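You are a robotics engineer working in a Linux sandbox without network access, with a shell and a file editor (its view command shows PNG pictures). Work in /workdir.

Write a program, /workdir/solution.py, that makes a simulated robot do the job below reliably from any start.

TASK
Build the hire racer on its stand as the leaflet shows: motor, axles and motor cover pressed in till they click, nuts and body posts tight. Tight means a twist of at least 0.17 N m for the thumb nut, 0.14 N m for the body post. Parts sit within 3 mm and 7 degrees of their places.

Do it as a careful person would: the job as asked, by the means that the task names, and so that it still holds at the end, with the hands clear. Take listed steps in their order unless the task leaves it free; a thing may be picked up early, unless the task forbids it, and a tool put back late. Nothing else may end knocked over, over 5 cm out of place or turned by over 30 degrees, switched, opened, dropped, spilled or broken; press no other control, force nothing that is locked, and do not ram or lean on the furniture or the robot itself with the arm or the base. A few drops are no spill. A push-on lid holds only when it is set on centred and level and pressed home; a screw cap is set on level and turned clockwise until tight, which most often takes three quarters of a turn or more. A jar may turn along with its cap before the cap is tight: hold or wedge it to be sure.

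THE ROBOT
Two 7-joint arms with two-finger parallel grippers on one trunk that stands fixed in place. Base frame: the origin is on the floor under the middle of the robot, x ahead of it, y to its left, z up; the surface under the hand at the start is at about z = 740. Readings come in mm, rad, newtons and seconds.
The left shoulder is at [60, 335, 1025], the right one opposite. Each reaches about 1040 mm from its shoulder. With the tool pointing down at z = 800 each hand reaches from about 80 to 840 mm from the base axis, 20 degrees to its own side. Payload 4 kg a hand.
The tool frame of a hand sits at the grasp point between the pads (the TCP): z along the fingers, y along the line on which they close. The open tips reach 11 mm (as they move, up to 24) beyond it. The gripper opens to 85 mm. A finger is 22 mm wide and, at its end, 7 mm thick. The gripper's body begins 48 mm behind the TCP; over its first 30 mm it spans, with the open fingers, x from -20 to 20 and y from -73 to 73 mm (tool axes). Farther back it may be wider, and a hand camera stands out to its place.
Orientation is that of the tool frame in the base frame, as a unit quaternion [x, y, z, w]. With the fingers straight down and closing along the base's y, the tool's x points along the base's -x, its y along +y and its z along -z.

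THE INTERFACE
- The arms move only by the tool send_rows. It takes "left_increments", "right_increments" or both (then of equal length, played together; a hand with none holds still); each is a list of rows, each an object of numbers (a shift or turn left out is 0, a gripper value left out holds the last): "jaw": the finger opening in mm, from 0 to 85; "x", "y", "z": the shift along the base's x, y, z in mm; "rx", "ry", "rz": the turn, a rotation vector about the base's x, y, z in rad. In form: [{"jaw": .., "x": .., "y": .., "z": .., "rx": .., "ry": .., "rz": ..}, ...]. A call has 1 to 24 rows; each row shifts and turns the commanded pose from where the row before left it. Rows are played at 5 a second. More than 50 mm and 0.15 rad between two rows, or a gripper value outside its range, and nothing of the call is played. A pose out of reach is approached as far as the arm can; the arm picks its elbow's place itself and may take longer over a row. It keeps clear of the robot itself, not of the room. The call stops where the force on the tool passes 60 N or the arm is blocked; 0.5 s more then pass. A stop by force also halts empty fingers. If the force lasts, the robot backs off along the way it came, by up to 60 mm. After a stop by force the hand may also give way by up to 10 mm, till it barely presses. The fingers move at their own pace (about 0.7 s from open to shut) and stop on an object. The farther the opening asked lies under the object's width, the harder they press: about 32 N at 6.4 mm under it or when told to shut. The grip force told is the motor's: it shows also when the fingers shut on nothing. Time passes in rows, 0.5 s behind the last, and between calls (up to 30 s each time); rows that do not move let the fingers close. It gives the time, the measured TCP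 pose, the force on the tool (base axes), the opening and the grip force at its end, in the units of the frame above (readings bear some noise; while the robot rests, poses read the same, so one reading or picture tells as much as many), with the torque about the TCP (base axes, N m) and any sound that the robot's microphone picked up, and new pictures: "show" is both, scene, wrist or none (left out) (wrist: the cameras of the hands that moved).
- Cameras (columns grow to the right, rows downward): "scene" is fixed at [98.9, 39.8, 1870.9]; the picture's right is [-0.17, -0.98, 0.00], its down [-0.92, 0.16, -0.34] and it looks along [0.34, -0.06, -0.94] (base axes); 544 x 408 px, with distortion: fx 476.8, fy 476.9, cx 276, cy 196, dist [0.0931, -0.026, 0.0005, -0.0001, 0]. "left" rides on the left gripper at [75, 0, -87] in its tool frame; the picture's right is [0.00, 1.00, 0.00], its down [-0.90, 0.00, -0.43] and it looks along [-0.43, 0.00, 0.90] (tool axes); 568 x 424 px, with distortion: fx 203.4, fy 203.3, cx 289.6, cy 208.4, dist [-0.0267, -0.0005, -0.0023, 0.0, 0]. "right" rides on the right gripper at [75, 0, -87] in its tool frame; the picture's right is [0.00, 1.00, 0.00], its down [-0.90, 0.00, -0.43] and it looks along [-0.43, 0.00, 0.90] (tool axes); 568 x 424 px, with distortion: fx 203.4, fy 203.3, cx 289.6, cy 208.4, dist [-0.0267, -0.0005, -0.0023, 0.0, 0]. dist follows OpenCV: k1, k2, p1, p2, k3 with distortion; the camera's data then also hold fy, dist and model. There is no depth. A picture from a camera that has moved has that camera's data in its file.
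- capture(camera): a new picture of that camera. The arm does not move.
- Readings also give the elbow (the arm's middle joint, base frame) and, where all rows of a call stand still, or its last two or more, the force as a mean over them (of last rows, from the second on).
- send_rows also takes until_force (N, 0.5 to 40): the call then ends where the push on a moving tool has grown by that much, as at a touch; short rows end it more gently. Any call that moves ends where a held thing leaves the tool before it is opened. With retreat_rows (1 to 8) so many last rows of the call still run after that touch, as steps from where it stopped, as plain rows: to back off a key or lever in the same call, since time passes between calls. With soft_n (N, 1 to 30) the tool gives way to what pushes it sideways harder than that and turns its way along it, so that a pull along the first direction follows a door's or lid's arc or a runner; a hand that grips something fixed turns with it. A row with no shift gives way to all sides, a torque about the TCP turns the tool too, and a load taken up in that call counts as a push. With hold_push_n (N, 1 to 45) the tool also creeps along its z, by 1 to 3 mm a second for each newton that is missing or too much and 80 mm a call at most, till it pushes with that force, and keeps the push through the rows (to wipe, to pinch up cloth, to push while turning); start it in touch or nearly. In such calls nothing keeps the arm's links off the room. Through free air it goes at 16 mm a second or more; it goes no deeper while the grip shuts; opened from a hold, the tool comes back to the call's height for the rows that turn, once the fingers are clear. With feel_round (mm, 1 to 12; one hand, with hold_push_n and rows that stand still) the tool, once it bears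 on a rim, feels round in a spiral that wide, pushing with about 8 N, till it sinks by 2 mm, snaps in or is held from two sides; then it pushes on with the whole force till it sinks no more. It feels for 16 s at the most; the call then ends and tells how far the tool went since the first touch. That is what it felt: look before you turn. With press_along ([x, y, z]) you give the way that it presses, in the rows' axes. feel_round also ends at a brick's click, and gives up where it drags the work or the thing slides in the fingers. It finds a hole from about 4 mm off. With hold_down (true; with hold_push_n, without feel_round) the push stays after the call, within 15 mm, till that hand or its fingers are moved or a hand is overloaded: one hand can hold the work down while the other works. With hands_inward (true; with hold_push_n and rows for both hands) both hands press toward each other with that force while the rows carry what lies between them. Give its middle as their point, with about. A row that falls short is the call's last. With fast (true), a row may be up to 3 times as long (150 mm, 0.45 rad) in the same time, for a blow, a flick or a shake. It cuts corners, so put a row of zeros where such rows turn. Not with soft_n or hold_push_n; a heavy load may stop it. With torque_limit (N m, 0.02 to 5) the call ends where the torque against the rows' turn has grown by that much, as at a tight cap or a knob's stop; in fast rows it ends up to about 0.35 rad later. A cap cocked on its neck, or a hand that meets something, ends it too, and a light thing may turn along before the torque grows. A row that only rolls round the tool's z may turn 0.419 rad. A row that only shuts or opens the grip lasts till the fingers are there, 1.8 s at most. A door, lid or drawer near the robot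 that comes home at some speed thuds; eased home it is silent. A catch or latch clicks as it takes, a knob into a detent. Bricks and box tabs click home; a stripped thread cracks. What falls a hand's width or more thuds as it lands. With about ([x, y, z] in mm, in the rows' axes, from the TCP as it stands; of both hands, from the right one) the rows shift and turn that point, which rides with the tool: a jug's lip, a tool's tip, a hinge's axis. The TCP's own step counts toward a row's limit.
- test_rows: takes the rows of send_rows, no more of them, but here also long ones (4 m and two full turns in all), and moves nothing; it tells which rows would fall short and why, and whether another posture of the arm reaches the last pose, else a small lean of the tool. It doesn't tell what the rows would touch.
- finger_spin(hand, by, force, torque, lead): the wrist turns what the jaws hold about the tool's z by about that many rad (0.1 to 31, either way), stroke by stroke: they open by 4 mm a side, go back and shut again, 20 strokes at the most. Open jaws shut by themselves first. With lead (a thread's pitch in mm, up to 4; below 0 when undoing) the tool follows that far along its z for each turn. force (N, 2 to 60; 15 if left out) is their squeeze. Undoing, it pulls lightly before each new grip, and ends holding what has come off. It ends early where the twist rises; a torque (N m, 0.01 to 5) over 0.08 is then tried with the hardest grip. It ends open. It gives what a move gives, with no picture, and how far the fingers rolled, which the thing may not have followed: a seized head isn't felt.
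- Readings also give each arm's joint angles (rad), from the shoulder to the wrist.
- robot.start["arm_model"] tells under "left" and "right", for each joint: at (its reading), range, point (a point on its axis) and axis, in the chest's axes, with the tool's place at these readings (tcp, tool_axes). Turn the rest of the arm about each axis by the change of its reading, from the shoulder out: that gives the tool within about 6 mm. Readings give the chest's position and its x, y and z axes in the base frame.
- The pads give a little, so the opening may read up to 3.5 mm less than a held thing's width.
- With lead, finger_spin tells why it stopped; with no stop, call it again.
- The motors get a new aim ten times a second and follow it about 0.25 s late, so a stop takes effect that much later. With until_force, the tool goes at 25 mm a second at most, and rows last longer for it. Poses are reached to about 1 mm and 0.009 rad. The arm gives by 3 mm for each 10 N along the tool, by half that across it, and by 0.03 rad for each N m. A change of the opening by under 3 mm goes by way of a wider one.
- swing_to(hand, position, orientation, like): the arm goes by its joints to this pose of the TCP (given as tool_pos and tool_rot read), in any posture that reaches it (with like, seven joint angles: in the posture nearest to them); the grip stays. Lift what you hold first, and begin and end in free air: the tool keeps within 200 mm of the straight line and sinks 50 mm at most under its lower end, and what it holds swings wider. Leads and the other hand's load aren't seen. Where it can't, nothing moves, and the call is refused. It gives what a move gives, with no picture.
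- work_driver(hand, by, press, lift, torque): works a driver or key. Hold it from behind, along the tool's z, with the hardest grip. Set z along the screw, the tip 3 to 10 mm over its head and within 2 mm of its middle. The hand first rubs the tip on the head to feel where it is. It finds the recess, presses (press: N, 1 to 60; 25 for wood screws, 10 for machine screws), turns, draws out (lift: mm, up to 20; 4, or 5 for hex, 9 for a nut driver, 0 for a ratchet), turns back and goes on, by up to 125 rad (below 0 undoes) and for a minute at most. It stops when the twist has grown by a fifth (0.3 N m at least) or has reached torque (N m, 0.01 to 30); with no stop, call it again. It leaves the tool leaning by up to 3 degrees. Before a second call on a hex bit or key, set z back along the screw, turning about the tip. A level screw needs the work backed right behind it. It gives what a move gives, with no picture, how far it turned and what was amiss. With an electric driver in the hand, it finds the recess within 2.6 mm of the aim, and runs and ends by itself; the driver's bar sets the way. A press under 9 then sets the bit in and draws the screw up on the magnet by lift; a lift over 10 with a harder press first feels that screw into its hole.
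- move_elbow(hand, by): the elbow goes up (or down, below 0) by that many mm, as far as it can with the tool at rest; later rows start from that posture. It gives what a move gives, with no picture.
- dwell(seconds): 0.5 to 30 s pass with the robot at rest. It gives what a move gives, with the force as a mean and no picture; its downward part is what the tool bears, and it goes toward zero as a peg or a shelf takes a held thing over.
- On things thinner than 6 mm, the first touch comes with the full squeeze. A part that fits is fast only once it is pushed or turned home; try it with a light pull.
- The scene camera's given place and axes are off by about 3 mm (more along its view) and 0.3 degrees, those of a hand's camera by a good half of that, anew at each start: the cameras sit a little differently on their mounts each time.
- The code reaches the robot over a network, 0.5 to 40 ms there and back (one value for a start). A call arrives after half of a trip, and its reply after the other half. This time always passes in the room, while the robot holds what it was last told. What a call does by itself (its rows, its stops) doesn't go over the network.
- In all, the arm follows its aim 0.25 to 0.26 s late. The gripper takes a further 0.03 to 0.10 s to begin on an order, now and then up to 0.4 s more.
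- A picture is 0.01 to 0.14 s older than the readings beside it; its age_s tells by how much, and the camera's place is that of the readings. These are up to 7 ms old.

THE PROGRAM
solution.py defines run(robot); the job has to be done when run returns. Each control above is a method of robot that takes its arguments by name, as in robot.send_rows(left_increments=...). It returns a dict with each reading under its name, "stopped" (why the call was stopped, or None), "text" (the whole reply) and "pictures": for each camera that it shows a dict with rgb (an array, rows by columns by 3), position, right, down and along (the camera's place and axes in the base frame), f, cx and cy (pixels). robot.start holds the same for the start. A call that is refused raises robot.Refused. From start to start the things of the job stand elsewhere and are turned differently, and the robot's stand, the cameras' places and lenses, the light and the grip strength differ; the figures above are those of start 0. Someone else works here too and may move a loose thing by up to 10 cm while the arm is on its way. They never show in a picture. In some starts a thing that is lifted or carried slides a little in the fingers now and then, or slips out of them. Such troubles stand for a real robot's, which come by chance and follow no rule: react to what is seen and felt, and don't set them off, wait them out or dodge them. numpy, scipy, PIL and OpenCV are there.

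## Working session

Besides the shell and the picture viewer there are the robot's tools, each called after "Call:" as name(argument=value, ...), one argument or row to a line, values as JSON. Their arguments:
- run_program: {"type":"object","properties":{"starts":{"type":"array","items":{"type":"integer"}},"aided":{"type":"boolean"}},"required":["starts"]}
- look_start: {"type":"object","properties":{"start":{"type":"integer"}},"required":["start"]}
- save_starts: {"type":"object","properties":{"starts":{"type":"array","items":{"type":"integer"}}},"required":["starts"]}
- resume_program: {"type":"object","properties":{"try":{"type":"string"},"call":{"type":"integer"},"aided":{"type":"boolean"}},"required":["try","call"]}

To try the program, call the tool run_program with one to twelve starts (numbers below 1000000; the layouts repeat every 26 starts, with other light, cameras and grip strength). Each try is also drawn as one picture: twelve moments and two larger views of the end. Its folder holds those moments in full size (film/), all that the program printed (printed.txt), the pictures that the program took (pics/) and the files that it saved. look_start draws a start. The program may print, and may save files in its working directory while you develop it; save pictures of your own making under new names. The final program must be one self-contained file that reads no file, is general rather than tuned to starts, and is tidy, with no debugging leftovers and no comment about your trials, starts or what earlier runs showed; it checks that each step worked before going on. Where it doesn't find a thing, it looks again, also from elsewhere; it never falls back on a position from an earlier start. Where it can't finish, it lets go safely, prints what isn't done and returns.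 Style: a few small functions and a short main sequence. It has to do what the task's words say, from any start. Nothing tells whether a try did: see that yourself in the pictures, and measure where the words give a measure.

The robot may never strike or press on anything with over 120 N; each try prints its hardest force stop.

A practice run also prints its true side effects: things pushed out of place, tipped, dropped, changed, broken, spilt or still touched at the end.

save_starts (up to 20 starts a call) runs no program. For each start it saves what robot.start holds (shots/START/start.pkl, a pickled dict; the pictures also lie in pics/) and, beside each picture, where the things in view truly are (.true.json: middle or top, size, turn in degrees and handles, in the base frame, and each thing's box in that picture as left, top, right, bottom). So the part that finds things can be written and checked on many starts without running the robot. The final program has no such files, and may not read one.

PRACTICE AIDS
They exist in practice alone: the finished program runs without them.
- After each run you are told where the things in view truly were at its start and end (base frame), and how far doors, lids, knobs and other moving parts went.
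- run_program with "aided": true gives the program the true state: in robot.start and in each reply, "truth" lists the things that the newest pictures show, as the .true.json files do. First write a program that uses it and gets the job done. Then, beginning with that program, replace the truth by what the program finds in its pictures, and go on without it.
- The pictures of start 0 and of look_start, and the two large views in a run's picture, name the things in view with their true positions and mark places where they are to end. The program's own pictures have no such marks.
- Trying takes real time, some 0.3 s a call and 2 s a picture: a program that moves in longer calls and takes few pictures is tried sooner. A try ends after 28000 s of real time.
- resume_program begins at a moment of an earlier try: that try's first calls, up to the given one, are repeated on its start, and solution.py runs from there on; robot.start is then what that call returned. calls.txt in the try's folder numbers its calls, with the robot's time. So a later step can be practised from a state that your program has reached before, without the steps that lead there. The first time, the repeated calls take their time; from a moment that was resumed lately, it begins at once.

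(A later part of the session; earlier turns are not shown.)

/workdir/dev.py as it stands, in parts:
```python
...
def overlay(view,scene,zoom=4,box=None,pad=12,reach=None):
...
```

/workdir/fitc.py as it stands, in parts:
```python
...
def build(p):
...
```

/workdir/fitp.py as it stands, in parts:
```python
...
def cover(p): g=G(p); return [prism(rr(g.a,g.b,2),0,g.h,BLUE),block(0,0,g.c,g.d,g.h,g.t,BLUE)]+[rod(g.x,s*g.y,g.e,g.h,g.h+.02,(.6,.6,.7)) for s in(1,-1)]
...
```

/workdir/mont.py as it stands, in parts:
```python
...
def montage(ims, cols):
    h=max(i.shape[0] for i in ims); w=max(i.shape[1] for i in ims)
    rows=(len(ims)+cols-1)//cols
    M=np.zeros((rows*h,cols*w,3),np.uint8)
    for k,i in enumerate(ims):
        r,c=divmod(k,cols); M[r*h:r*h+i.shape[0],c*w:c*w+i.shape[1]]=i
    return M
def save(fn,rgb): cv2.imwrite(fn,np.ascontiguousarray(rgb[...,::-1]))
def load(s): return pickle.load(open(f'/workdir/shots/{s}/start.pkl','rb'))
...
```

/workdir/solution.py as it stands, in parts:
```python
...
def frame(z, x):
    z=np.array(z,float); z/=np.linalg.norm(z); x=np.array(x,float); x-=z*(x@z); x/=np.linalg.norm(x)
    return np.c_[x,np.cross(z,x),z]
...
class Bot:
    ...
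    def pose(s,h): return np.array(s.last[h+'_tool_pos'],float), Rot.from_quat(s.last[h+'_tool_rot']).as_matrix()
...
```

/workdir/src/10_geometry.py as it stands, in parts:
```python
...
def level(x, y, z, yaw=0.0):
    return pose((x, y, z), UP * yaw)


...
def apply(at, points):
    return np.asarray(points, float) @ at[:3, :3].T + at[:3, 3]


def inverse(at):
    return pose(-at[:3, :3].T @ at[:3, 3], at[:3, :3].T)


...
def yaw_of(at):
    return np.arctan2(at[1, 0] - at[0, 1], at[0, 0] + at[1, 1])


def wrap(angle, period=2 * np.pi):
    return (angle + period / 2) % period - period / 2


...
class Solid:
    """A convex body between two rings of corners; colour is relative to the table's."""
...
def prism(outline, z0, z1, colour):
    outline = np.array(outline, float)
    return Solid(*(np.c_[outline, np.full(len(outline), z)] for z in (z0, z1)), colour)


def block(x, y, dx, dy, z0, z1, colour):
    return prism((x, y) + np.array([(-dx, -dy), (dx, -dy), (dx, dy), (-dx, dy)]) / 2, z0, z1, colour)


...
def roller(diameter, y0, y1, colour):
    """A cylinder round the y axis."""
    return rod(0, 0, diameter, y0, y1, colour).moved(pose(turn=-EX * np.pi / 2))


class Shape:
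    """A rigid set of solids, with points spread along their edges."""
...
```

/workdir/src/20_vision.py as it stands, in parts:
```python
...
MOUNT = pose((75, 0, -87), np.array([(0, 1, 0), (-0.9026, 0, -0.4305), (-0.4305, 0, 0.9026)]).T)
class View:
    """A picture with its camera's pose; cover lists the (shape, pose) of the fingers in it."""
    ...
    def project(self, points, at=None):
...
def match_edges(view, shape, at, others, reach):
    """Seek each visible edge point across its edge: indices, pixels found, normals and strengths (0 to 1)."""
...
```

View /workdir/v/a.png

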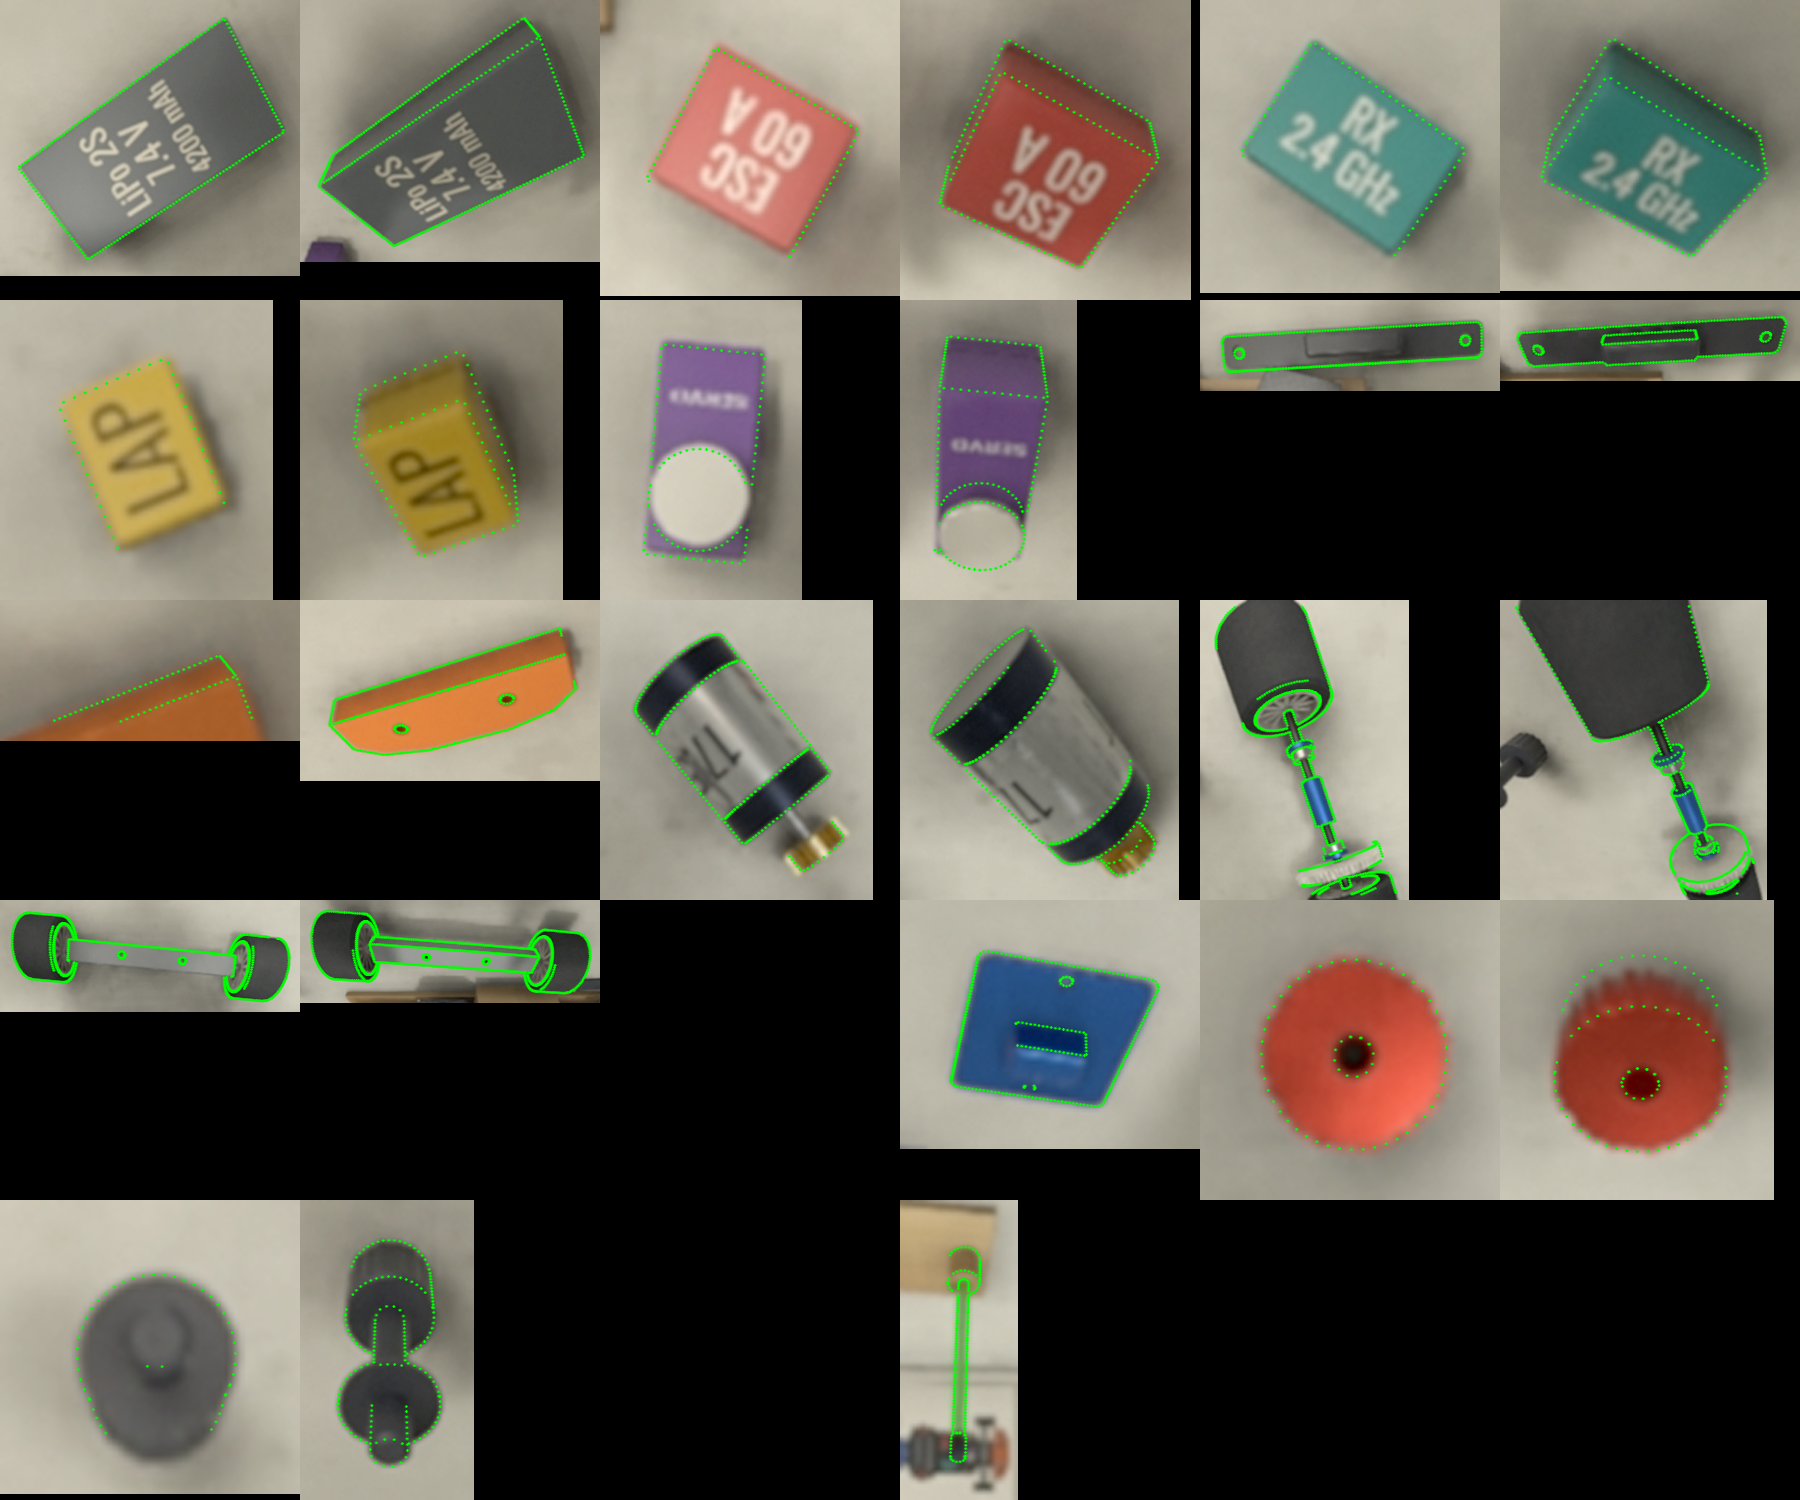

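```bash
cd /workdir
cat >> src/20_vision.py <<'E'


def solve(residuals, count, scale):
    """The robust least-squares step for a nearly linear problem whose unknowns have unit priors."""
    start = residuals(np.zeros(count))
    slopes = np.array([(residuals(step * 1e-3) - start) / 1e-3 for step in np.eye(count)]).T
    step = np.zeros(count)
    for width in scale * np.array([3, 2, 1.4, 1, 1, 1]):
        weighted = slopes / (1 + ((start + slopes @ step) / width) ** 2)[:, None]
        step = -np.linalg.solve(weighted.T @ slopes + np.eye(count), weighted.T @ start)
    return step


def fit(views, shape, at, slack, others=(), reaches=(6, 4, 2.5, 1.5), mount_slack=(0,) * 6):
    """Move a shape till its edges lie on the pictures'. slack is how far it may go along and round its own axes.

    Returns the pose, the share of its edges that the pictures bear out, and the cameras' correction.
    """
    slack = np.r_[slack, mount_slack]
    free = np.flatnonzero(slack)
    correction, share = np.eye(4), 0.0

    def changes(step):
        twist = np.zeros(12)
        twist[free] = step * slack[free]
        return pose(twist[:3], twist[3:6]), pose(twist[6:9], twist[9:])

    for reach in reaches:
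        matches = [match_edges(view, shape, at, others, reach) for view in views]
        strength = np.concatenate([match[3] for match in matches])
        if (strength > 0.3).sum() < 8:
            return at, 0.0, correction

        def residuals(step):
            move, adjust = changes(step)
            return np.concatenate([
                ((view.project(apply(at @ move, shape.points[index]), view.at @ adjust) - pixels) * normals).sum(1)
                for view, (index, pixels, normals, _) in zip(views, matches)]) * strength

        step = solve(residuals, len(free), reach / 5)
        share = np.mean((strength > 0.3) & (np.abs(residuals(step)) < 0.9 * strength))
        move, adjust = changes(step)
        at, correction = at @ move, correction @ adjust
        for view in views:
            view.at = view.at @ adjust
    return at, share, correction
E
cat > src/25_kit.py <<'E'


# ---------------------------------------------------------------- the kit (car axes: x forward, y left, z up)

CARBON, WOOD, BLUE = (0.30, 0.30, 0.33), (0.95, 0.78, 0.55), (0.15, 0.35, 0.80)
GREY, STEEL, WHITE = (0.62, 0.62, 0.64), (0.75, 0.75, 0.75), (1.15, 1.15, 1.15)
DARK, TYRE, BLACK = (0.30, 0.30, 0.33), (0.22, 0.22, 0.24), (0.10, 0.10, 0.10)
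DECK = 33.0
SIDES = (1, -1)


def mirrored(half):
    return half + [(x, -y) for x, y in half[::-1]]


def rounded(dx, dy):
    return mirrored([(-dx / 2, dy / 2 - 2), (2 - dx / 2, dy / 2), (dx / 2 - 2, dy / 2), (dx / 2, dy / 2 - 2)])


def hole(x, y, diameter, z, colour):
    return rod(x, y, diameter, z, z + 0.02, colour)


def casing(dx, dy, height, colour):
    """A box that narrows to its foot."""
    foot, body = block(0, 0, dx - 3, dy - 3, 0, 1, colour), block(0, 0, dx, dy, 5, height, colour)
    return [Solid(foot.low, body.low, colour), body]


def chassis_solids():
    plates = ([(-165, 31), (-90, 31)], [(-90, 31), (-74, 66), (-26, 66), (-16, 56)], [(-16, 56), (81, 56), (92, 35)],
              [(92, 35), (126, 35)], [(126, 35), (134, 49), (165, 41)])
    solids = [prism(mirrored(half), DECK - 3, DECK, CARBON) for half in plates]
    solids += [block(0, 0, 356, 86, 0, 8, WOOD), block(-110, 0, 20, 44, DECK, DECK + 0.6, GREY),
               rod(60, -43, 13, DECK, 50.5, GREY), hole(60, -43, 5.7, 50.5, BLACK)]
    for s in SIDES:
        walls = [(-163, -154.5, 71.5), (-154.5, -139.5, 46.3)]
        walls += [(-139.5, -92, 71.5)] if s > 0 else [(-139.5, -113.7, 71.5), (-113.7, -106.3, 47.7), (-106.3, -92, 71.5)]
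        solids += [block((a + b) / 2, s * 29.1, b - a, 3.9, DECK, top, BLUE) for a, b, top in walls]
        solids += [block(-110 + t * 20.4, s * 19, 2.5, 10, DECK, 53.6, GREY) for t in SIDES]
        solids += [rod(-127, s * 29.2, 4, 71.5, 77.7, STEEL), rod(148, s * 30, 6, DECK, 62.5, STEEL),
                   rod(-50, s * 59.5, 8.4, DECK, 56, BLUE), rod(-50, s * 59.5, 5, 56, 74, STEEL),
                   rod(108, s * 24, 10.6, DECK, 45, BLUE), rod(108, s * 24, 5, 45, 59.8, STEEL),
                   block(32, s * 60.5, 88, 8, 0, DECK + 0.5, WOOD), block(s * 169.5, 0, 8, 48, 8, DECK - 0.5, WOOD)]
    for x, y, dx, dy, arm in ((-50, 0, 48, 97, 7), (16, 29, 37, 33, 7), (16, -31, 35, 25, 6.5),
                              (62, 43, 22, 17, 4.5), (72, 0, 21, 41, 6.5)):
        for s, t in itertools.product(SIDES, SIDES):
            solids += [block(x + s * (dx + 3) / 2, y + t * (dy - arm) / 2, 3, arm, DECK, 40.3, GREY),
                       block(x + s * (dx - arm) / 2, y + t * (dy + 3) / 2, arm, 3, DECK, 40.3, GREY)]
    return solids


def wheels(diameter, inner, outer):
    return [solid for s in SIDES for solid in (roller(diameter, s * inner, s * outer, TYRE),
                                               roller(40, s * (inner - 0.02), s * (outer + 0.02), (0.6, 0.6, 0.56)))]


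CHASSIS = Shape(chassis_solids(), 2.0)
SHAPES = {name: Shape(solids) for name, solids in {
    "battery": casing(47, 96, 25, (0.38, 0.40, 0.44)),
    "motor": [roller(35.5, 16.3, 26, (0.18, 0.2, 0.28)), roller(35.5, -26, -16.3, (0.18, 0.2, 0.28)),
              roller(35.4, -16.3, 16.3, STEEL), roller(4, -37.5, -26, GREY), roller(19, -44.5, -37.5, (0.9, 0.7, 0.2))],
    "rear axle": wheels(55, 55.2, 98.5) + [roller(12, -13.8, 13.8, BLUE), roller(5.6, -55, 55, TYRE),
                                           roller(52.6, -44, -38, (1, 1, 1))]
    + [solid for s in SIDES for solid in (roller(12.5, s * 26.4, s * 31.8, STEEL), roller(16.5, s * 31.8, s * 34.6, BLUE))],
    "motor cover": [prism(rounded(62, 71), 0, 3, BLUE), block(0, 0, 26, 14, 3, 16, BLUE)]
    + [hole(0, s * 29.3, 4.6, 3, GREY) for s in SIDES],
    "receiver": casing(34, 24, 16, (0.2, 0.65, 0.65)),
    "speed controller": casing(36, 32, 20, (1.0, 0.3, 0.28)),
    "transponder": casing(21, 16, 15, (1.05, 0.85, 0.2)),
    "servo": casing(20, 40, 26, (0.6, 0.35, 0.8)) + [rod(0, -9, 18.6, 28, 32, WHITE)],
    "battery brace": [prism(rounded(18, 136), 0, 3, DARK), block(0, 0, 11, 46, 3, 14, DARK)]
    + [hole(0, s * 59.6, 6, 3, GREY) for s in SIDES],
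    "thumb nut": [rod(0, 0, 23.4, 3, 14, (1.1, 0.3, 0.22)), rod(0, 0, 14, 0, 3, (0.8, 0.2, 0.15)),
                  hole(0, 0, 5.2, 14, (0.35, 0.05, 0.05))],
    "front axle": wheels(51, 70, 96.3) + [block(0, 0, 16, 132, -5.8, 5.8, (0.66, 0.68, 0.74))]
    + [hole(0, s * 24, 5.6, 5.8, DARK) for s in SIDES],
    "bumper": [prism(mirrored([(-18, 64), (6, 64), (17.3, 50), (23.5, 24)]), 0, 20, (1.15, 0.55, 0.22))]
    + [hole(0, s * 30, 7, 20, (0.4, 0.1, 0.0)) for s in SIDES],
    "body post": [rod(0, 0, 19.4, 0, 18, DARK), rod(0, 0, 7, 18, 62, DARK), rod(0, 0, 18.8, 48, 50, DARK)],
    "aerial": [rod(0, 0, 4.6, 0, 100, (0.35, 0.8, 0.2)), rod(0, 0, 6, 100, 110, BLACK)],
}.items()}


def tip_reach(width):
    """How far the finger tips stand beyond the TCP at this opening."""
    return np.sqrt(57.5 ** 2 - (width / 2 - 5.5) ** 2) - 33


def gripper(width):
    """The gripper's shape in the tool frame."""
    tip, y = tip_reach(width), width / 2
    solids = [block(0, 0, 74, 84, -135, -62, BLACK), block(0, 0, 40, 60, -62, -48, BLACK)]
    for s in SIDES:
        pad = block(0, s * (y + 3.5), 22, 7, tip - 38, tip, BLACK)
        back = block(0, s * (y + 8), 15, 2, tip - 20, tip - 8, BLACK)
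        heel = block(0, s * (y + 15), 27, 28, tip - 56, tip - 42, BLACK)
        knuckle = block(0, s * (32 + y / 5), 40, 62, -95, -78, BLACK)
        solids += [pad, Solid(heel.high, back.high, BLACK), heel, Solid(knuckle.high, heel.low, BLACK)]
    return Shape(solids, 6.0)
E
cat > src/40_hand.py <<'E'


# ---------------------------------------------------------------- the hands

DOWN = pose(turn=np.diag([-1.0, 1.0, -1.0]))


class Trouble(Exception):
    """A step didn't go as planned."""


class Hand:
    """One arm with its gripper and camera."""

    def __init__(self, robot, side):
        self.robot, self.side, self.mount = robot, side, MOUNT
        self.sign = 1 if side == "left" else -1
        self.shoulder = np.array([60.0, 335.0 * self.sign, 1025.0])
        self.read(robot.start)

    def read(self, reply):
        self.reply = reply
        self.at = pose(reply[self.side + "_tool_pos"], Rotation.from_quat(reply[self.side + "_tool_rot"]).as_matrix())
        self.width = reply[self.side + "_gripper_width"]
        self.force = np.array(reply[self.side + "_contact_force"])
        self.roll = reply[self.side + "_joint angles"][6]
        return reply

    def send(self, rows, **options):
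        return self.read(self.robot.send_rows(**{self.side + "_increments": rows}, **options))

    def rows_to(self, start, target, step=45.0):
        """Rows along the straight line, turning the way round that the wrist allows."""
        shift = target[:3, 3] - start[:3, 3]
        spin = wrap(yaw_of(target @ inverse(start)))
        if abs(spin) > 0.3:
            spin = self.heading(target) - self.heading(start)
        lean = gap(start, pose(turn=-UP * spin) @ target)[1]
        count = int(np.ceil(max(np.linalg.norm(shift) / step, np.hypot(spin, np.linalg.norm(lean)) / 0.135, 0.5)))
        turns = [pose(turn=UP * spin * k / count) @ pose(turn=lean * k / count) for k in range(count + 1)]
        return [dict(zip(("x", "y", "z", "rx", "ry", "rz"), map(float, np.r_[shift / count, gap(a, b)[1]])))
                for a, b in zip(turns, turns[1:])]

    def heading(self, at):
        """The tool's yaw, counted within the wrist's range."""
        middle = self.wrist_middle(at)
        return middle + wrap(yaw_of(at @ DOWN) - middle)

    def wrist_middle(self, at):
        x, y = at[:2, 3] - self.shoulder[:2]
        return np.arctan2(y, x) + self.sign * 2.85

    def go(self, target, jaw=None, step=45.0, **options):
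        rows = self.rows_to(self.at, target, step)
        if jaw is not None:
            rows[0]["jaw"] = float(jaw)
        for first in range(0, len(rows), 24):
            if self.send(rows[first:first + 24], **options)["stopped"]:
                break
        return self.off(target)

    def off(self, target):
        shift, turn = gap(self.at, target)
        return max(np.linalg.norm(shift), 100 * np.linalg.norm(turn))

    def settle(self, target, within=0.45):
        for _ in range(6):
            if self.off(target) < within:
                break
            self.go(target)

    def look(self):
        picture = self.robot.capture(camera=self.side)["pictures"][self.side]
        turn = Rotation.from_matrix(np.array([picture[k] for k in ("right", "down", "along")]).T).as_matrix()
        tool = pose(self.at[:3, 3], turn @ MOUNT[:3, :3].T)
        view = View(picture, tool @ self.mount, [(gripper(self.width), tool)])
        view.tool = tool
        return view
E
cat > src/dbg.py <<'E'


# ---- development only
import pickle, time
SHOTS = []
SKIP = ("_tool_pos", "_tool_rot", "_contact_force", "_moment", "_gripper_", "_joint angles", "_elbow", "chest ", "t: ", "joints allow")
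def note(hand, tag=""):
    r = hand.reply; s = hand.side
    extra = " | ".join(l for l in r["text"].split("\n") if not any(k in l[:24] for k in SKIP))
    print(f"{tag} t={r.get('t')} {s[0]} p={r[s+'_tool_pos']} F={r[s+'_contact_force']} M={r[s+'_moment']} w={hand.width} g={r[s+'_gripper_force']} q7={hand.roll} {extra}")
_look = Hand.look
def _look2(self):
    v = _look(self)
    SHOTS.append(dict(rgb=v.rgb.astype(np.uint8), at=v.at.copy(), tool=v.tool, lens=v.lens, dist=v.dist, width=self.width, side=self.side, t=self.reply.get("t"), tag=TAG[0]))
    return v
TAG = [""]
Hand.look = _look2
def dump(**more):
    pickle.dump(dict(shots=SHOTS, **more), open("shots.pkl", "wb"))
E
cat > exp.py <<'E'
def calibrate(hand, car):
    views = []
    for x, y, yaw, z in ((-90, 35, 0.15, 125), (110, 0, 1.57, 115), (0, -35, 3.14, 125), (-110, 0, 4.6, 125)):
        yaw *= hand.sign
        spot = apply(car, (x, 0, z))
        print(hand.go(level(*spot, yaw) @ pose((35, 0, 0)) @ DOWN)); note(hand)
        views.append(hand.look())
    car, share, corr = fit(views, CHASSIS, car, (5, 5, 0, 0, 0, .05), reaches=(5, 3, 2, 1.5), mount_slack=(2, 2, 2, .005, .005, .005))
    hand.mount = hand.mount @ corr
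    print(hand.side, car[:3, 3], np.degrees(yaw_of(car)), share, gap(np.eye(4), corr))
    return car

def run(robot):
    L, R = Hand(robot, "left"), Hand(robot, "right")
    car = level(520, -50, TABLE, np.pi / 2)
    R.go(level(350, -480, 1000, -1.5) @ DOWN)
    L.go(level(450, 200, 950, .3) @ DOWN)
    cl = calibrate(L, car)
    L.go(level(450, 200, 950, 1.5) @ DOWN)
    L.go(level(350, 480, 1000, 1.5) @ DOWN)
    cr = calibrate(R, car)
    for h, tgt in ((R, level(834, -408, 781, 0) @ DOWN), (R, level(600, -208, 900, 0.9) @ DOWN), (R, level(600, -208, 900, -1) @ DOWN)):
        r = robot.test_rows(right_increments=[dict(zip(("x", "y", "z", "rx", "ry", "rz"), map(float, np.r_[gap(h.at, tgt)])))])
        print(r)
    R.go(level(450, -200, 950, -1.5) @ DOWN)
    R.go(level(350, -480, 1000, -1.5) @ DOWN)
    for w in (85, 47, 20, 0):
        L.go(level(330, 200, 790, 1.5) @ DOWN, jaw=w); L.send([{"jaw": w}]); note(L, "open")
        L.send([{"z": -5}] * 10, until_force=4); note(L, "touch"); print(tip_reach(w))
        L.read(robot.dwell(seconds=1)); note(L, "dwell")
        L.send([{"z": 30}]); note(L, "up"); L.look()
    L.go(level(700, 400, 900, 1.5) @ DOWN); L.go(level(860, 400, 830, 1.5) @ DOWN); note(L, "far"); print(L.reply.keys())
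    L.go(level(600, 400, 900, 1.5) @ DOWN); note(L, "back")
    dump(mounts=(L.mount, R.mount))
E
cat > build.sh <<'E'
#!/bin/bash
# build.sh exp.py : experiment;  build.sh dev : main with logging;  build.sh : final
cd /workdir
if [ -z "$1" ]; then cat src/[0-9]*.py > solution.py
elif [ "$1" = dev ]; then cat src/[0-9]*.py src/dbg.py src/dbg_run.py > solution.py
else cat src/[0-8]*.py src/dbg.py $1 > solution.py; fi
python3 -c "import ast;ast.parse(open('solution.py').read())" && python3 solution.py; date
E
chmod +x build.sh; ./build.sh exp.py
```

```text
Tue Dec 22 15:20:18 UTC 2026
```

Call:
run_program(
  starts=[0],
  aided=true,
)

```text
start 0: the program ran to its end; ended at 78 s after 52 calls; force stops 0; side effects: none; picture: runs/007_start0/film.png
truly, at the start (base frame, mm): short battery middle [374.0, 379.0, 752.0], turned -146.0 degrees; steering servo middle [465.0, 302.0, 756.0], turned -95.0 degrees; speed controller middle [594.0, 160.0, 750.0], turned -120.0 degrees; radio receiver middle [493.0, 382.0, 748.0], turned 56.0 degrees; lap transponder middle [552.0, 327.0, 747.0], turned -158.0 degrees; battery brace middle [458.0, 121.0, 747.0], turned 93.0 degrees; foam bumper middle [765.0, 287.0, 750.0], turned 112.0 degrees; aerial tube middle [617.0, -264.0, 803.0], turned -95.0 degrees; electric motor middle [441.0, -309.0, 758.0], turned -68.0 degrees; rear axle middle [442.0, -436.0, 768.0], turned -70.0 degrees; front axle middle [396.0, -85.0, 766.0], turned -5.0 degrees; motor cover middle [776.0, -408.0, 748.0], turned -103.0 degrees; thumb nut middle [641.0, -60.0, 747.0], turned 57.0 degrees; thumb nut middle [363.0, -264.0, 747.0], turned -59.0 degrees; body post middle [419.0, -532.0, 771.0], turned -1.0 degrees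; body post middle [645.0, -191.0, 771.0], turned 74.0 degrees
truly, at the end (base frame, mm): short battery middle [374.0, 379.0, 752.0], turned -146.0 degrees; steering servo middle [465.0, 302.0, 756.0], turned -95.0 degrees; speed controller middle [594.0, 160.0, 750.0], turned -120.0 degrees; radio receiver middle [493.0, 382.0, 748.0], turned 56.0 degrees; lap transponder middle [552.0, 327.0, 747.0], turned -158.0 degrees; battery brace middle [458.0, 121.0, 747.0], turned 93.0 degrees; foam bumper middle [765.0, 287.0, 750.0], turned 112.0 degrees; aerial tube middle [617.0, -264.0, 803.0], turned -95.0 degrees; electric motor middle [441.0, -309.0, 758.0], turned -68.0 degrees; rear axle middle [442.0, -436.0, 768.0], turned -70.0 degrees; front axle middle [396.0, -85.0, 766.0], turned -5.0 degrees; motor cover middle [776.0, -408.0, 748.0], turned -103.0 degrees; thumb nut middle [641.0, -60.0, 747.0], turned 57.0 degrees; thumb nut middle [363.0, -264.0, 747.0], turned -59.0 degrees; body post middle [419.0, -532.0, 771.0], turned -1.0 degrees; body post middle [645.0, -191.0, 771.0], turned 74.0 degrees
ean force: [-0.07, -0.01, 0.2] | right_mean force: [-0.01, 0.15, -0.16]
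up t=58.3 l p=[330.3, 198.0, 791.5] F=[-0.5, 0.4, 0.1] M=[0.02, 0.01, 0.01] w=47.4 g=0.0 q7=1.276 
open t=60.3 l p=[329.7, 200.5, 789.5] F=[-1.1, 0.2, 0.0] M=[0.02, 0.0, 0.03] w=20.1 g=0.0 q7=1.272 left_mean force: [0.16, -0.04, 0.2] | right_mean force: [-0.19, 0.03, 0.12]
touch t=62.3 l p=[328.4, 201.3, 764.2] F=[-0.3, -0.4, 0.9] M=[-0.02, 0.01, 0.01] w=20.1 g=0.1 q7=1.276 stopped in row 7 (left hand): the force on the tool changed by as much as was asked; the commanded pose now lies on the row's line, as far along as the tool got
24.323642591866054
dwell t=63.8 l p=[328.6, 201.3, 764.2] F=[-0.3, -0.1, -0.4] M=[0.01, 0.03, -0.01] w=20.1 g=0.3 q7=1.274 left_mean force: [-0.32, 0.0, 0.05] | right_mean force: [0.18, 0.1, -0.15]
up t=64.5 l p=[329.2, 200.6, 795.5] F=[-0.5, 0.7, -0.4] M=[-0.03, 0.01, 0.01] w=20.1 g=0.1 q7=1.26 
open t=66.0 l p=[329.6, 200.2, 789.2] F=[-0.6, -0.2, -0.1] M=[0.01, 0.01, 0.01] w=0.0 g=23.0 q7=1.269 left_mean force: [-0.24, 0.28, 0.43] | right_mean force: [0.44, -0.06, -0.08]
touch t=67.9 l p=[330.0, 200.8, 763.9] F=[0.1, 0.1, 1.8] M=[0.03, -0.01, -0.02] w=0.0 g=22.7 q7=1.269 stopped in row 7 (left hand): the force on the tool changed by as much as was asked; the commanded pose now lies on the row's line, as far along as the tool got
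24.23635208501674
dwell t=69.5 l p=[330.2, 200.7, 763.9] F=[0.7, -0.1, 0.6] M=[-0.03, 0.01, 0.03] w=0.0 g=23.2 q7=1.271 left_mean force: [0.09, -0.01, 0.3] | right_mean force: [0.19, -0.07, -0.12]
up t=70.2 l p=[330.9, 201.7, 793.3] F=[-0.5, 0.5, -0.4] M=[0.01, 0.0, -0.03] w=0.0 g=23.3 q7=1.262 
far t=75.4 l p=[777.8, 399.2, 864.1] F=[-1.0, 1.0, -1.0] M=[-0.03, 0.0, 0.0] w=0.0 g=23.2 q7=1.744 left hand out of reach, approached as far as the arm can: row 3 (row 3: joint 4 at its end (1 is at the shoulder); short by 46.0 mm and 0.0 rad)
dict_keys(['stopped', 'text', 't', 'left_tool_pos', 'left_tool_rot', 'left_contact_force', 'left_moment', 'left_gripper_width', 'left_gripper_force', 'left_joint angles', 'left_elbow', 'left hand out of reach, approached as far as the arm can', 'right_tool_pos', 'right_tool_rot', 'right_contact_force', 'right_moment', 'right_gripper_width', 'right_gripper_force', 'right_joint angles', 'right_elbow', "left joints allow a turn about the tool's z of", 'chest position', 'chest axes', 'truth', 'pictures'])
back t=78.4 l p=[599.8, 398.6, 901.3] F=[0.3, 0.6, -0.3] M=[0.05, 0.03, 0.02] w=0.0 g=22.9 q7=1.901
```

```bash
cd /workdir; cat $(ls -d runs/* | tail -1)/printed.txt | cut -c1-900
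```

```text
3.9963277512335695
 t=6.4 l p=[551.6, -137.4, 864.9] F=[0.4, 0.5, -0.2] M=[-0.06, 0.06, 0.02] w=85.2 g=0.2 q7=2.131 
2.521418835771334
 t=9.2 l p=[519.7, 97.4, 855.7] F=[0.1, -0.4, 0.6] M=[0.02, -0.03, 0.0] w=85.2 g=0.0 q7=1.091 
1.0518986802082235
 t=12.2 l p=[485.7, -50.3, 864.3] F=[-0.2, 0.4, 0.4] M=[0.0, -0.04, -0.03] w=85.2 g=0.1 q7=-0.515 
0.6693264883860472
 t=15.4 l p=[516.5, -195.2, 865.3] F=[-0.8, -0.7, -0.1] M=[-0.01, 0.01, -0.01] w=85.2 g=0.1 q7=-2.149 
left [519.68821848 -49.87394795 740.        ] 90.43927023968591 0.6127712557808609 (array([ 0.26099507, -0.54189544,  0.03095448]), array([-0.00531109,  0.00242298, -0.00744219]))
2.0343573791429774
 t=26.6 r p=[553.7, -146.6, 863.8] F=[-0.9, 0.1, 0.0] M=[0.02, -0.07, -0.01] w=85.1 g=0.1 q7=2.14 
1.3031909481629964
 t=29.5 r p=[521.3, 25.2, 854.8] F=[0.8, -0.8, 0.5] M=[-0.02, 0.01, -0.02] w=85.1 g=0.1 q7=0.675 
1.1333949416575633
 t=33.3 r p=[485.1, -49.0, 865.4] F=[0.2, -0.3, -0.3] M=[0.04, 0.0, -0.01] w=85.1 g=0.0 q7=-0.604 
0.8495347287832066
 t=36.0 r p=[515.8, -125.3, 865.8] F=[-0.5, 1.1, -0.1] M=[0.02, -0.02, 0.01] w=85.1 g=0.0 q7=-1.655 
right [520.01008841 -50.12348475 740.        ] 89.79212721551725 0.6153268219383922 (array([ 0.08431211,  0.13454308, -0.59313731]), array([0.00366755, 0.00171942, 0.00283103]))
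{'stopped': None, 'text': 'right hand would fall short: row 1 (row 1: joint 4 at its end (1 is at the shoulder); short by 58.0 mm and 0.227 rad; no clear posture reaches the last pose from here; it does with the tool turned by [0.0, -0.524, 0.0] rad about the base axes)', 'right hand would fall short': 'row 1 (row 1: joint 4 at its end (1 is at the shoulder); short by 58.0 mm and 0.227 rad; no clear posture reaches the last pose from here; it does with the tool turned by [0.0, -0.524, 0.0] rad about the base axes)', 'truth': [{'name': 'short battery', 'centre': [374.0, 379.0, 752.0], 'size': [47.0, 96.0, 25.0], 'yaw': -146.0, 'tilt': 0, 'foot_top_z': [740.0, 765.0]}, {'name': 'steering servo', 'centre': [465.0, 302.0, 756.0], 'size': [20.0, 40.0, 32.0], 'yaw': -95.0, 'tilt': 0, 'foot_top_z': [740.0, 772.0]}, {'name': 'speed controller', 'centre': [594.0, 160.0, 750.0], 'size': [36.0, 32.
{'stopped': None, 'text': 'every row is in reach', 'every row is in reach': '', 'truth': [{'name': 'short battery', 'centre': [374.0, 379.0, 752.0], 'size': [47.0, 96.0, 25.0], 'yaw': -146.0, 'tilt': 0, 'foot_top_z': [740.0, 765.0]}, {'name': 'steering servo', 'centre': [465.0, 302.0, 756.0], 'size': [20.0, 40.0, 32.0], 'yaw': -95.0, 'tilt': 0, 'foot_top_z': [740.0, 772.0]}, {'name': 'speed controller', 'centre': [594.0, 160.0, 750.0], 'size': [36.0, 32.0, 20.0], 'yaw': -120.0, 'tilt': 0, 'foot_top_z': [740.0, 760.0]}, {'name': 'radio receiver', 'centre': [493.0, 382.0, 748.0], 'size': [34.0, 24.0, 16.0], 'yaw': 56.0, 'tilt': 0, 'foot_top_z': [740.0, 756.0]}, {'name': 'lap transponder', 'centre': [552.0, 327.0, 747.0], 'size': [21.0, 16.0, 15.0], 'yaw': -158.0, 'tilt': 0, 'foot_top_z': [740.0, 755.0]}, {'name': 'battery brace', 'centre': [458.0, 121.0, 747.0], 'size': [136.0, 18.0, 14.0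]
{'stopped': None, 'text': 'right hand would fall short: row 1 (row 1: joint 6, 7 at its end (1 is at the shoulder); short by 21.0 mm and 0.454 rad; another posture of the arm reaches the last pose)', 'right hand would fall short': 'row 1 (row 1: joint 6, 7 at its end (1 is at the shoulder); short by 21.0 mm and 0.454 rad; another posture of the arm reaches the last pose)', 'truth': [{'name': 'short battery', 'centre': [374.0, 379.0, 752.0], 'size': [47.0, 96.0, 25.0], 'yaw': -146.0, 'tilt': 0, 'foot_top_z': [740.0, 765.0]}, {'name': 'steering servo', 'centre': [465.0, 302.0, 756.0], 'size': [20.0, 40.0, 32.0], 'yaw': -95.0, 'tilt': 0, 'foot_top_z': [740.0, 772.0]}, {'name': 'speed controller', 'centre': [594.0, 160.0, 750.0], 'size': [36.0, 32.0, 20.0], 'yaw': -120.0, 'tilt': 0, 'foot_top_z': [740.0, 760.0]}, {'name': 'radio receiver', 'centre': [493.0, 382.0, 748.0], 'size': [34.0, 24.0
open t=47.4 l p=[330.7, 199.0, 787.1] F=[-1.0, 0.2, 0.5] M=[-0.02, -0.01, 0.0] w=85.2 g=0.0 q7=1.306 left_mean force: [0.02, -0.16, -0.29] | right_mean force: [-0.06, -0.19, 0.01]
touch t=49.8 l p=[330.8, 198.4, 750.9] F=[-0.2, 0.0, 0.8] M=[0.0, -0.01, 0.02] w=85.2 g=0.0 q7=1.307 stopped in row 9 (left hand): the force on the tool changed by as much as was asked; the commanded pose now lies on the row's line, as far along as the tool got
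11.014202253363628
dwell t=51.3 l p=[330.9, 198.3, 751.0] F=[-0.2, 1.5, 0.9] M=[0.0, -0.02, 0.0] w=85.2 g=0.1 q7=1.307 left_mean force: [-0.44, 0.33, 0.83] | right_mean force: [-0.02, 0.0, -0.15]
up t=52.0 l p=[331.2, 199.2, 781.1] F=[0.3, -0.3, -0.5] M=[0.01, 0.01, -0.02] w=85.2 g=0.0 q7=1.297 
open t=54.0 l p=[329.2, 199.8, 788.9] F=[1.2, 0.1, 0.1] M=[0.03, -0.01, -0.01] w=47.4 g=0.1 q7=1.292 left_mean force: [-0.04, 0.12, 0.17] | right_mean force: [0.31, -0.1, 0.01]
touch t=56.0 l p=[329.9, 200.1, 761.3] F=[-0.4, -0.4, 1.1] M=[0.05, -0.07, -0.04] w=47.4 g=0.2 q7=1.295 stopped in row 7 (left hand): the force on the tool changed by as much as was asked; the commanded pose now lies on the row's line, as far along as the tool got
21.609980772748855
dwell t=57.5 l p=[330.0, 199.1, 761.6] F=[-0.7, -0.2, -0.7] M=[0.0, -0.01, 0.0] w=47.4 g=0.0 q7=1.293 left_mean force: [-0.07, -0.01, 0.2] | right_mean force: [-0.01, 0.15, -0.16]
up t=58.3 l p=[330.3, 198.0, 791.5] F=[-0.5, 0.4, 0.1] M=[0.02, 0.01, 0.01] w=47.4 g=0.0 q7=1.276 
open t=60.3 l p=[329.7, 200.5, 789.5] F=[-1.1, 0.2, 0.0] M=[0.02, 0.0, 0.03] w=20.1 g=0.0 q7=1.272 left_mean force: [0.16, -0.04, 0.2] | right_mean force: [-0.19, 0.03, 0.12]
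touch t=62.3 l p=[328.4, 201.3, 764.2] F=[-0.3, -0.4, 0.9] M=[-0.02, 0.01, 0.01] w=20.1 g=0.1 q7=1.276 stopped in row 7 (left hand): the force on the tool changed by as much as was asked; the commanded pose now lies on the row's line, as far along as the tool got
24.323642591866054
dwell t=63.8 l p=[328.6, 201.3, 764.2] F=[-0.3, -0.1, -0.4] M=[0.01, 0.03, -0.01] w=20.1 g=0.3 q7=1.274 left_mean force: [-0.32, 0.0, 0.05] | right_mean force: [0.18, 0.1, -0.15]
up t=64.5 l p=[329.2, 200.6, 795.5] F=[-0.5, 0.7, -0.4] M=[-0.03, 0.01, 0.01] w=20.1 g=0.1 q7=1.26 
open t=66.0 l p=[329.6, 200.2, 789.2] F=[-0.6, -0.2, -0.1] M=[0.01, 0.01, 0.01] w=0.0 g=23.0 q7=1.269 left_mean force: [-0.24, 0.28, 0.43] | right_mean force: [0.44, -0.06, -0.08]
touch t=67.9 l p=[330.0, 200.8, 763.9] F=[0.1, 0.1, 1.8] M=[0.03, -0.01, -0.02] w=0.0 g=22.7 q7=1.269 stopped in row 7 (left hand): the force on the tool changed by as much as was asked; the commanded pose now lies on the row's line, as far along as the tool got
24.23635208501674
dwell t=69.5 l p=[330.2, 200.7, 763.9] F=[0.7, -0.1, 0.6] M=[-0.03, 0.01, 0.03] w=0.0 g=23.2 q7=1.271 left_mean force: [0.09, -0.01, 0.3] | right_mean force: [0.19, -0.07, -0.12]
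up t=70.2 l p=[330.9, 201.7, 793.3] F=[-0.5, 0.5, -0.4] M=[0.01, 0.0, -0.03] w=0.0 g=23.3 q7=1.262 
far t=75.4 l p=[777.8, 399.2, 864.1] F=[-1.0, 1.0, -1.0] M=[-0.03, 0.0, 0.0] w=0.0 g=23.2 q7=1.744 left hand out of reach, approached as far as the arm can: row 3 (row 3: joint 4 at its end (1 is at the shoulder); short by 46.0 mm and 0.0 rad)
dict_keys(['stopped', 'text', 't', 'left_tool_pos', 'left_tool_rot', 'left_contact_force', 'left_moment', 'left_gripper_width', 'left_gripper_force', 'left_joint angles', 'left_elbow', 'left hand out of reach, approached as far as the arm can', 'right_tool_pos', 'right_tool_rot', 'right_contact_force', 'right_moment', 'right_gripper_width', 'right_gripper_force', 'right_joint angles', 'right_elbow', "left joints allow a turn about the tool's z of", 'chest position', 'chest axes', 'truth', 'pictures'])
back t=78.4 l p=[599.8, 398.6, 901.3] F=[0.3, 0.6, -0.3] M=[0.05, 0.03, 0.02] w=0.0 g=22.9 q7=1.901 
```

```bash
cd /workdir; cat >> dev.py <<'E'
def lastrun(k=-1): return sorted(glob.glob('/workdir/runs/*'))[k]
def loadrun(d=None):
    D=pickle.load(open((d or lastrun())+'/shots.pkl','rb')); V=[]
    for s in D['shots']:
        L=s['lens']; v=View(dict(rgb=s['rgb'],f=L[0,0],fy=L[1,1],cx=L[0,2],cy=L[1,2],dist=s['dist']),s['at'],[(gripper(s['width']),s['tool'])])
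        v.tool=s['tool']; v.side=s['side']; v.t=s['t']; v.tag=s['tag']; v.width=s['width']; V.append(v)
    return V,D
np.set_printoptions(precision=2,suppress=True,linewidth=160)
E
cat > t.py <<'E'
from dev import *
import time
V,D=loadrun('runs/007_start0')
for W in (V[:4],V[4:8]):
    car=level(520,-50,740,np.pi/2); C=np.eye(4)
    for it in range(3):
        t=time.time()
        car,sh,c=fit(W,CHASSIS,car,(5,5,0,0,0,.05),reaches=(5,3,2,1.5) if it==0 else (1.5,)*3,mount_slack=(2,2,2,.005,.005,.005)); C=C@c
        g=gap(np.eye(4),C); print(car[:3,3],np.degrees(yaw_of(car)),sh,g[0],g[1]*1e3,time.time()-t)
    for v in W:
        a,sh,_=fit([v],CHASSIS,car,(5,5,5,.05,.05,.05),reaches=(2,1.5,1.5)); g=gap(car,a); print('   ',g[0],g[1]*1e3,sh)
L=[]
for v in V[8:]:
    g=v.cover[0]; v.cover=[]; L.append(overlay(v,[(Shape(g[0].solids,2),g[1])],1.5,(0,180,568,424)))
save('v/a.png',montage(L+[overlay(v,[(CHASSIS,car)],1.5,(0,40,568,284)) for v in V[4:6]],2))
E
python3 t.py
```

```text
[519.69 -49.87 740.  ] 90.43927023968591 0.6127712557808609 [ 0.26 -0.54  0.03] [-5.31  2.42 -7.44] 0.36762475967407227
[519.64 -49.87 740.  ] 90.47397919346103 0.6143035047144636 [ 0.23 -0.48  0.04] [-4.99  2.69 -7.97] 0.26122474670410156
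[519.64 -49.87 740.  ] 90.47629941294245 0.6152614727854856 [ 0.24 -0.49  0.03] [-5.06  2.68 -8.01] 0.26261448860168457
    [0.26 0.01 0.01] [-0.1  -3.18  0.41] 0.6884830035514967
    [ 0.71 -0.61 -0.49] [11.84  1.5  -0.94] 0.5235531628532974
    [-0.27 -0.29 -0.12] [ 3.05  2.11 -0.07] 0.5983914209115282
    [-0.11  0.38  0.25] [ 4.3   0.55 -0.49] 0.7212953876349362
[520.01 -50.12 740.  ] 89.79212721551725 0.6153268219383922 [ 0.08  0.13 -0.59] [3.67 1.72 2.83] 0.502284049987793
[520.01 -50.12 740.  ] 89.79401237077397 0.6148993691799339 [ 0.09  0.14 -0.59] [3.68 1.72 2.81] 0.34581685066223145
[520.01 -50.12 740.  ] 89.79432219642584 0.6139981976569541 [ 0.09  0.14 -0.59] [3.68 1.72 2.81] 0.34833788871765137
    [ 0.04 -0.09 -0.09] [4.53 0.94 1.62] 0.667027027027027
    [-0.04  0.52  0.16] [ 2.16 -1.79  2.01] 0.5368098159509203
    [ 0.12 -0.07 -0.02] [ 0.84 -2.06  0.03] 0.6133909287257019
    [-0.06  0.05  0.26] [-0.67  1.13 -1.08] 0.6636085626911316
```

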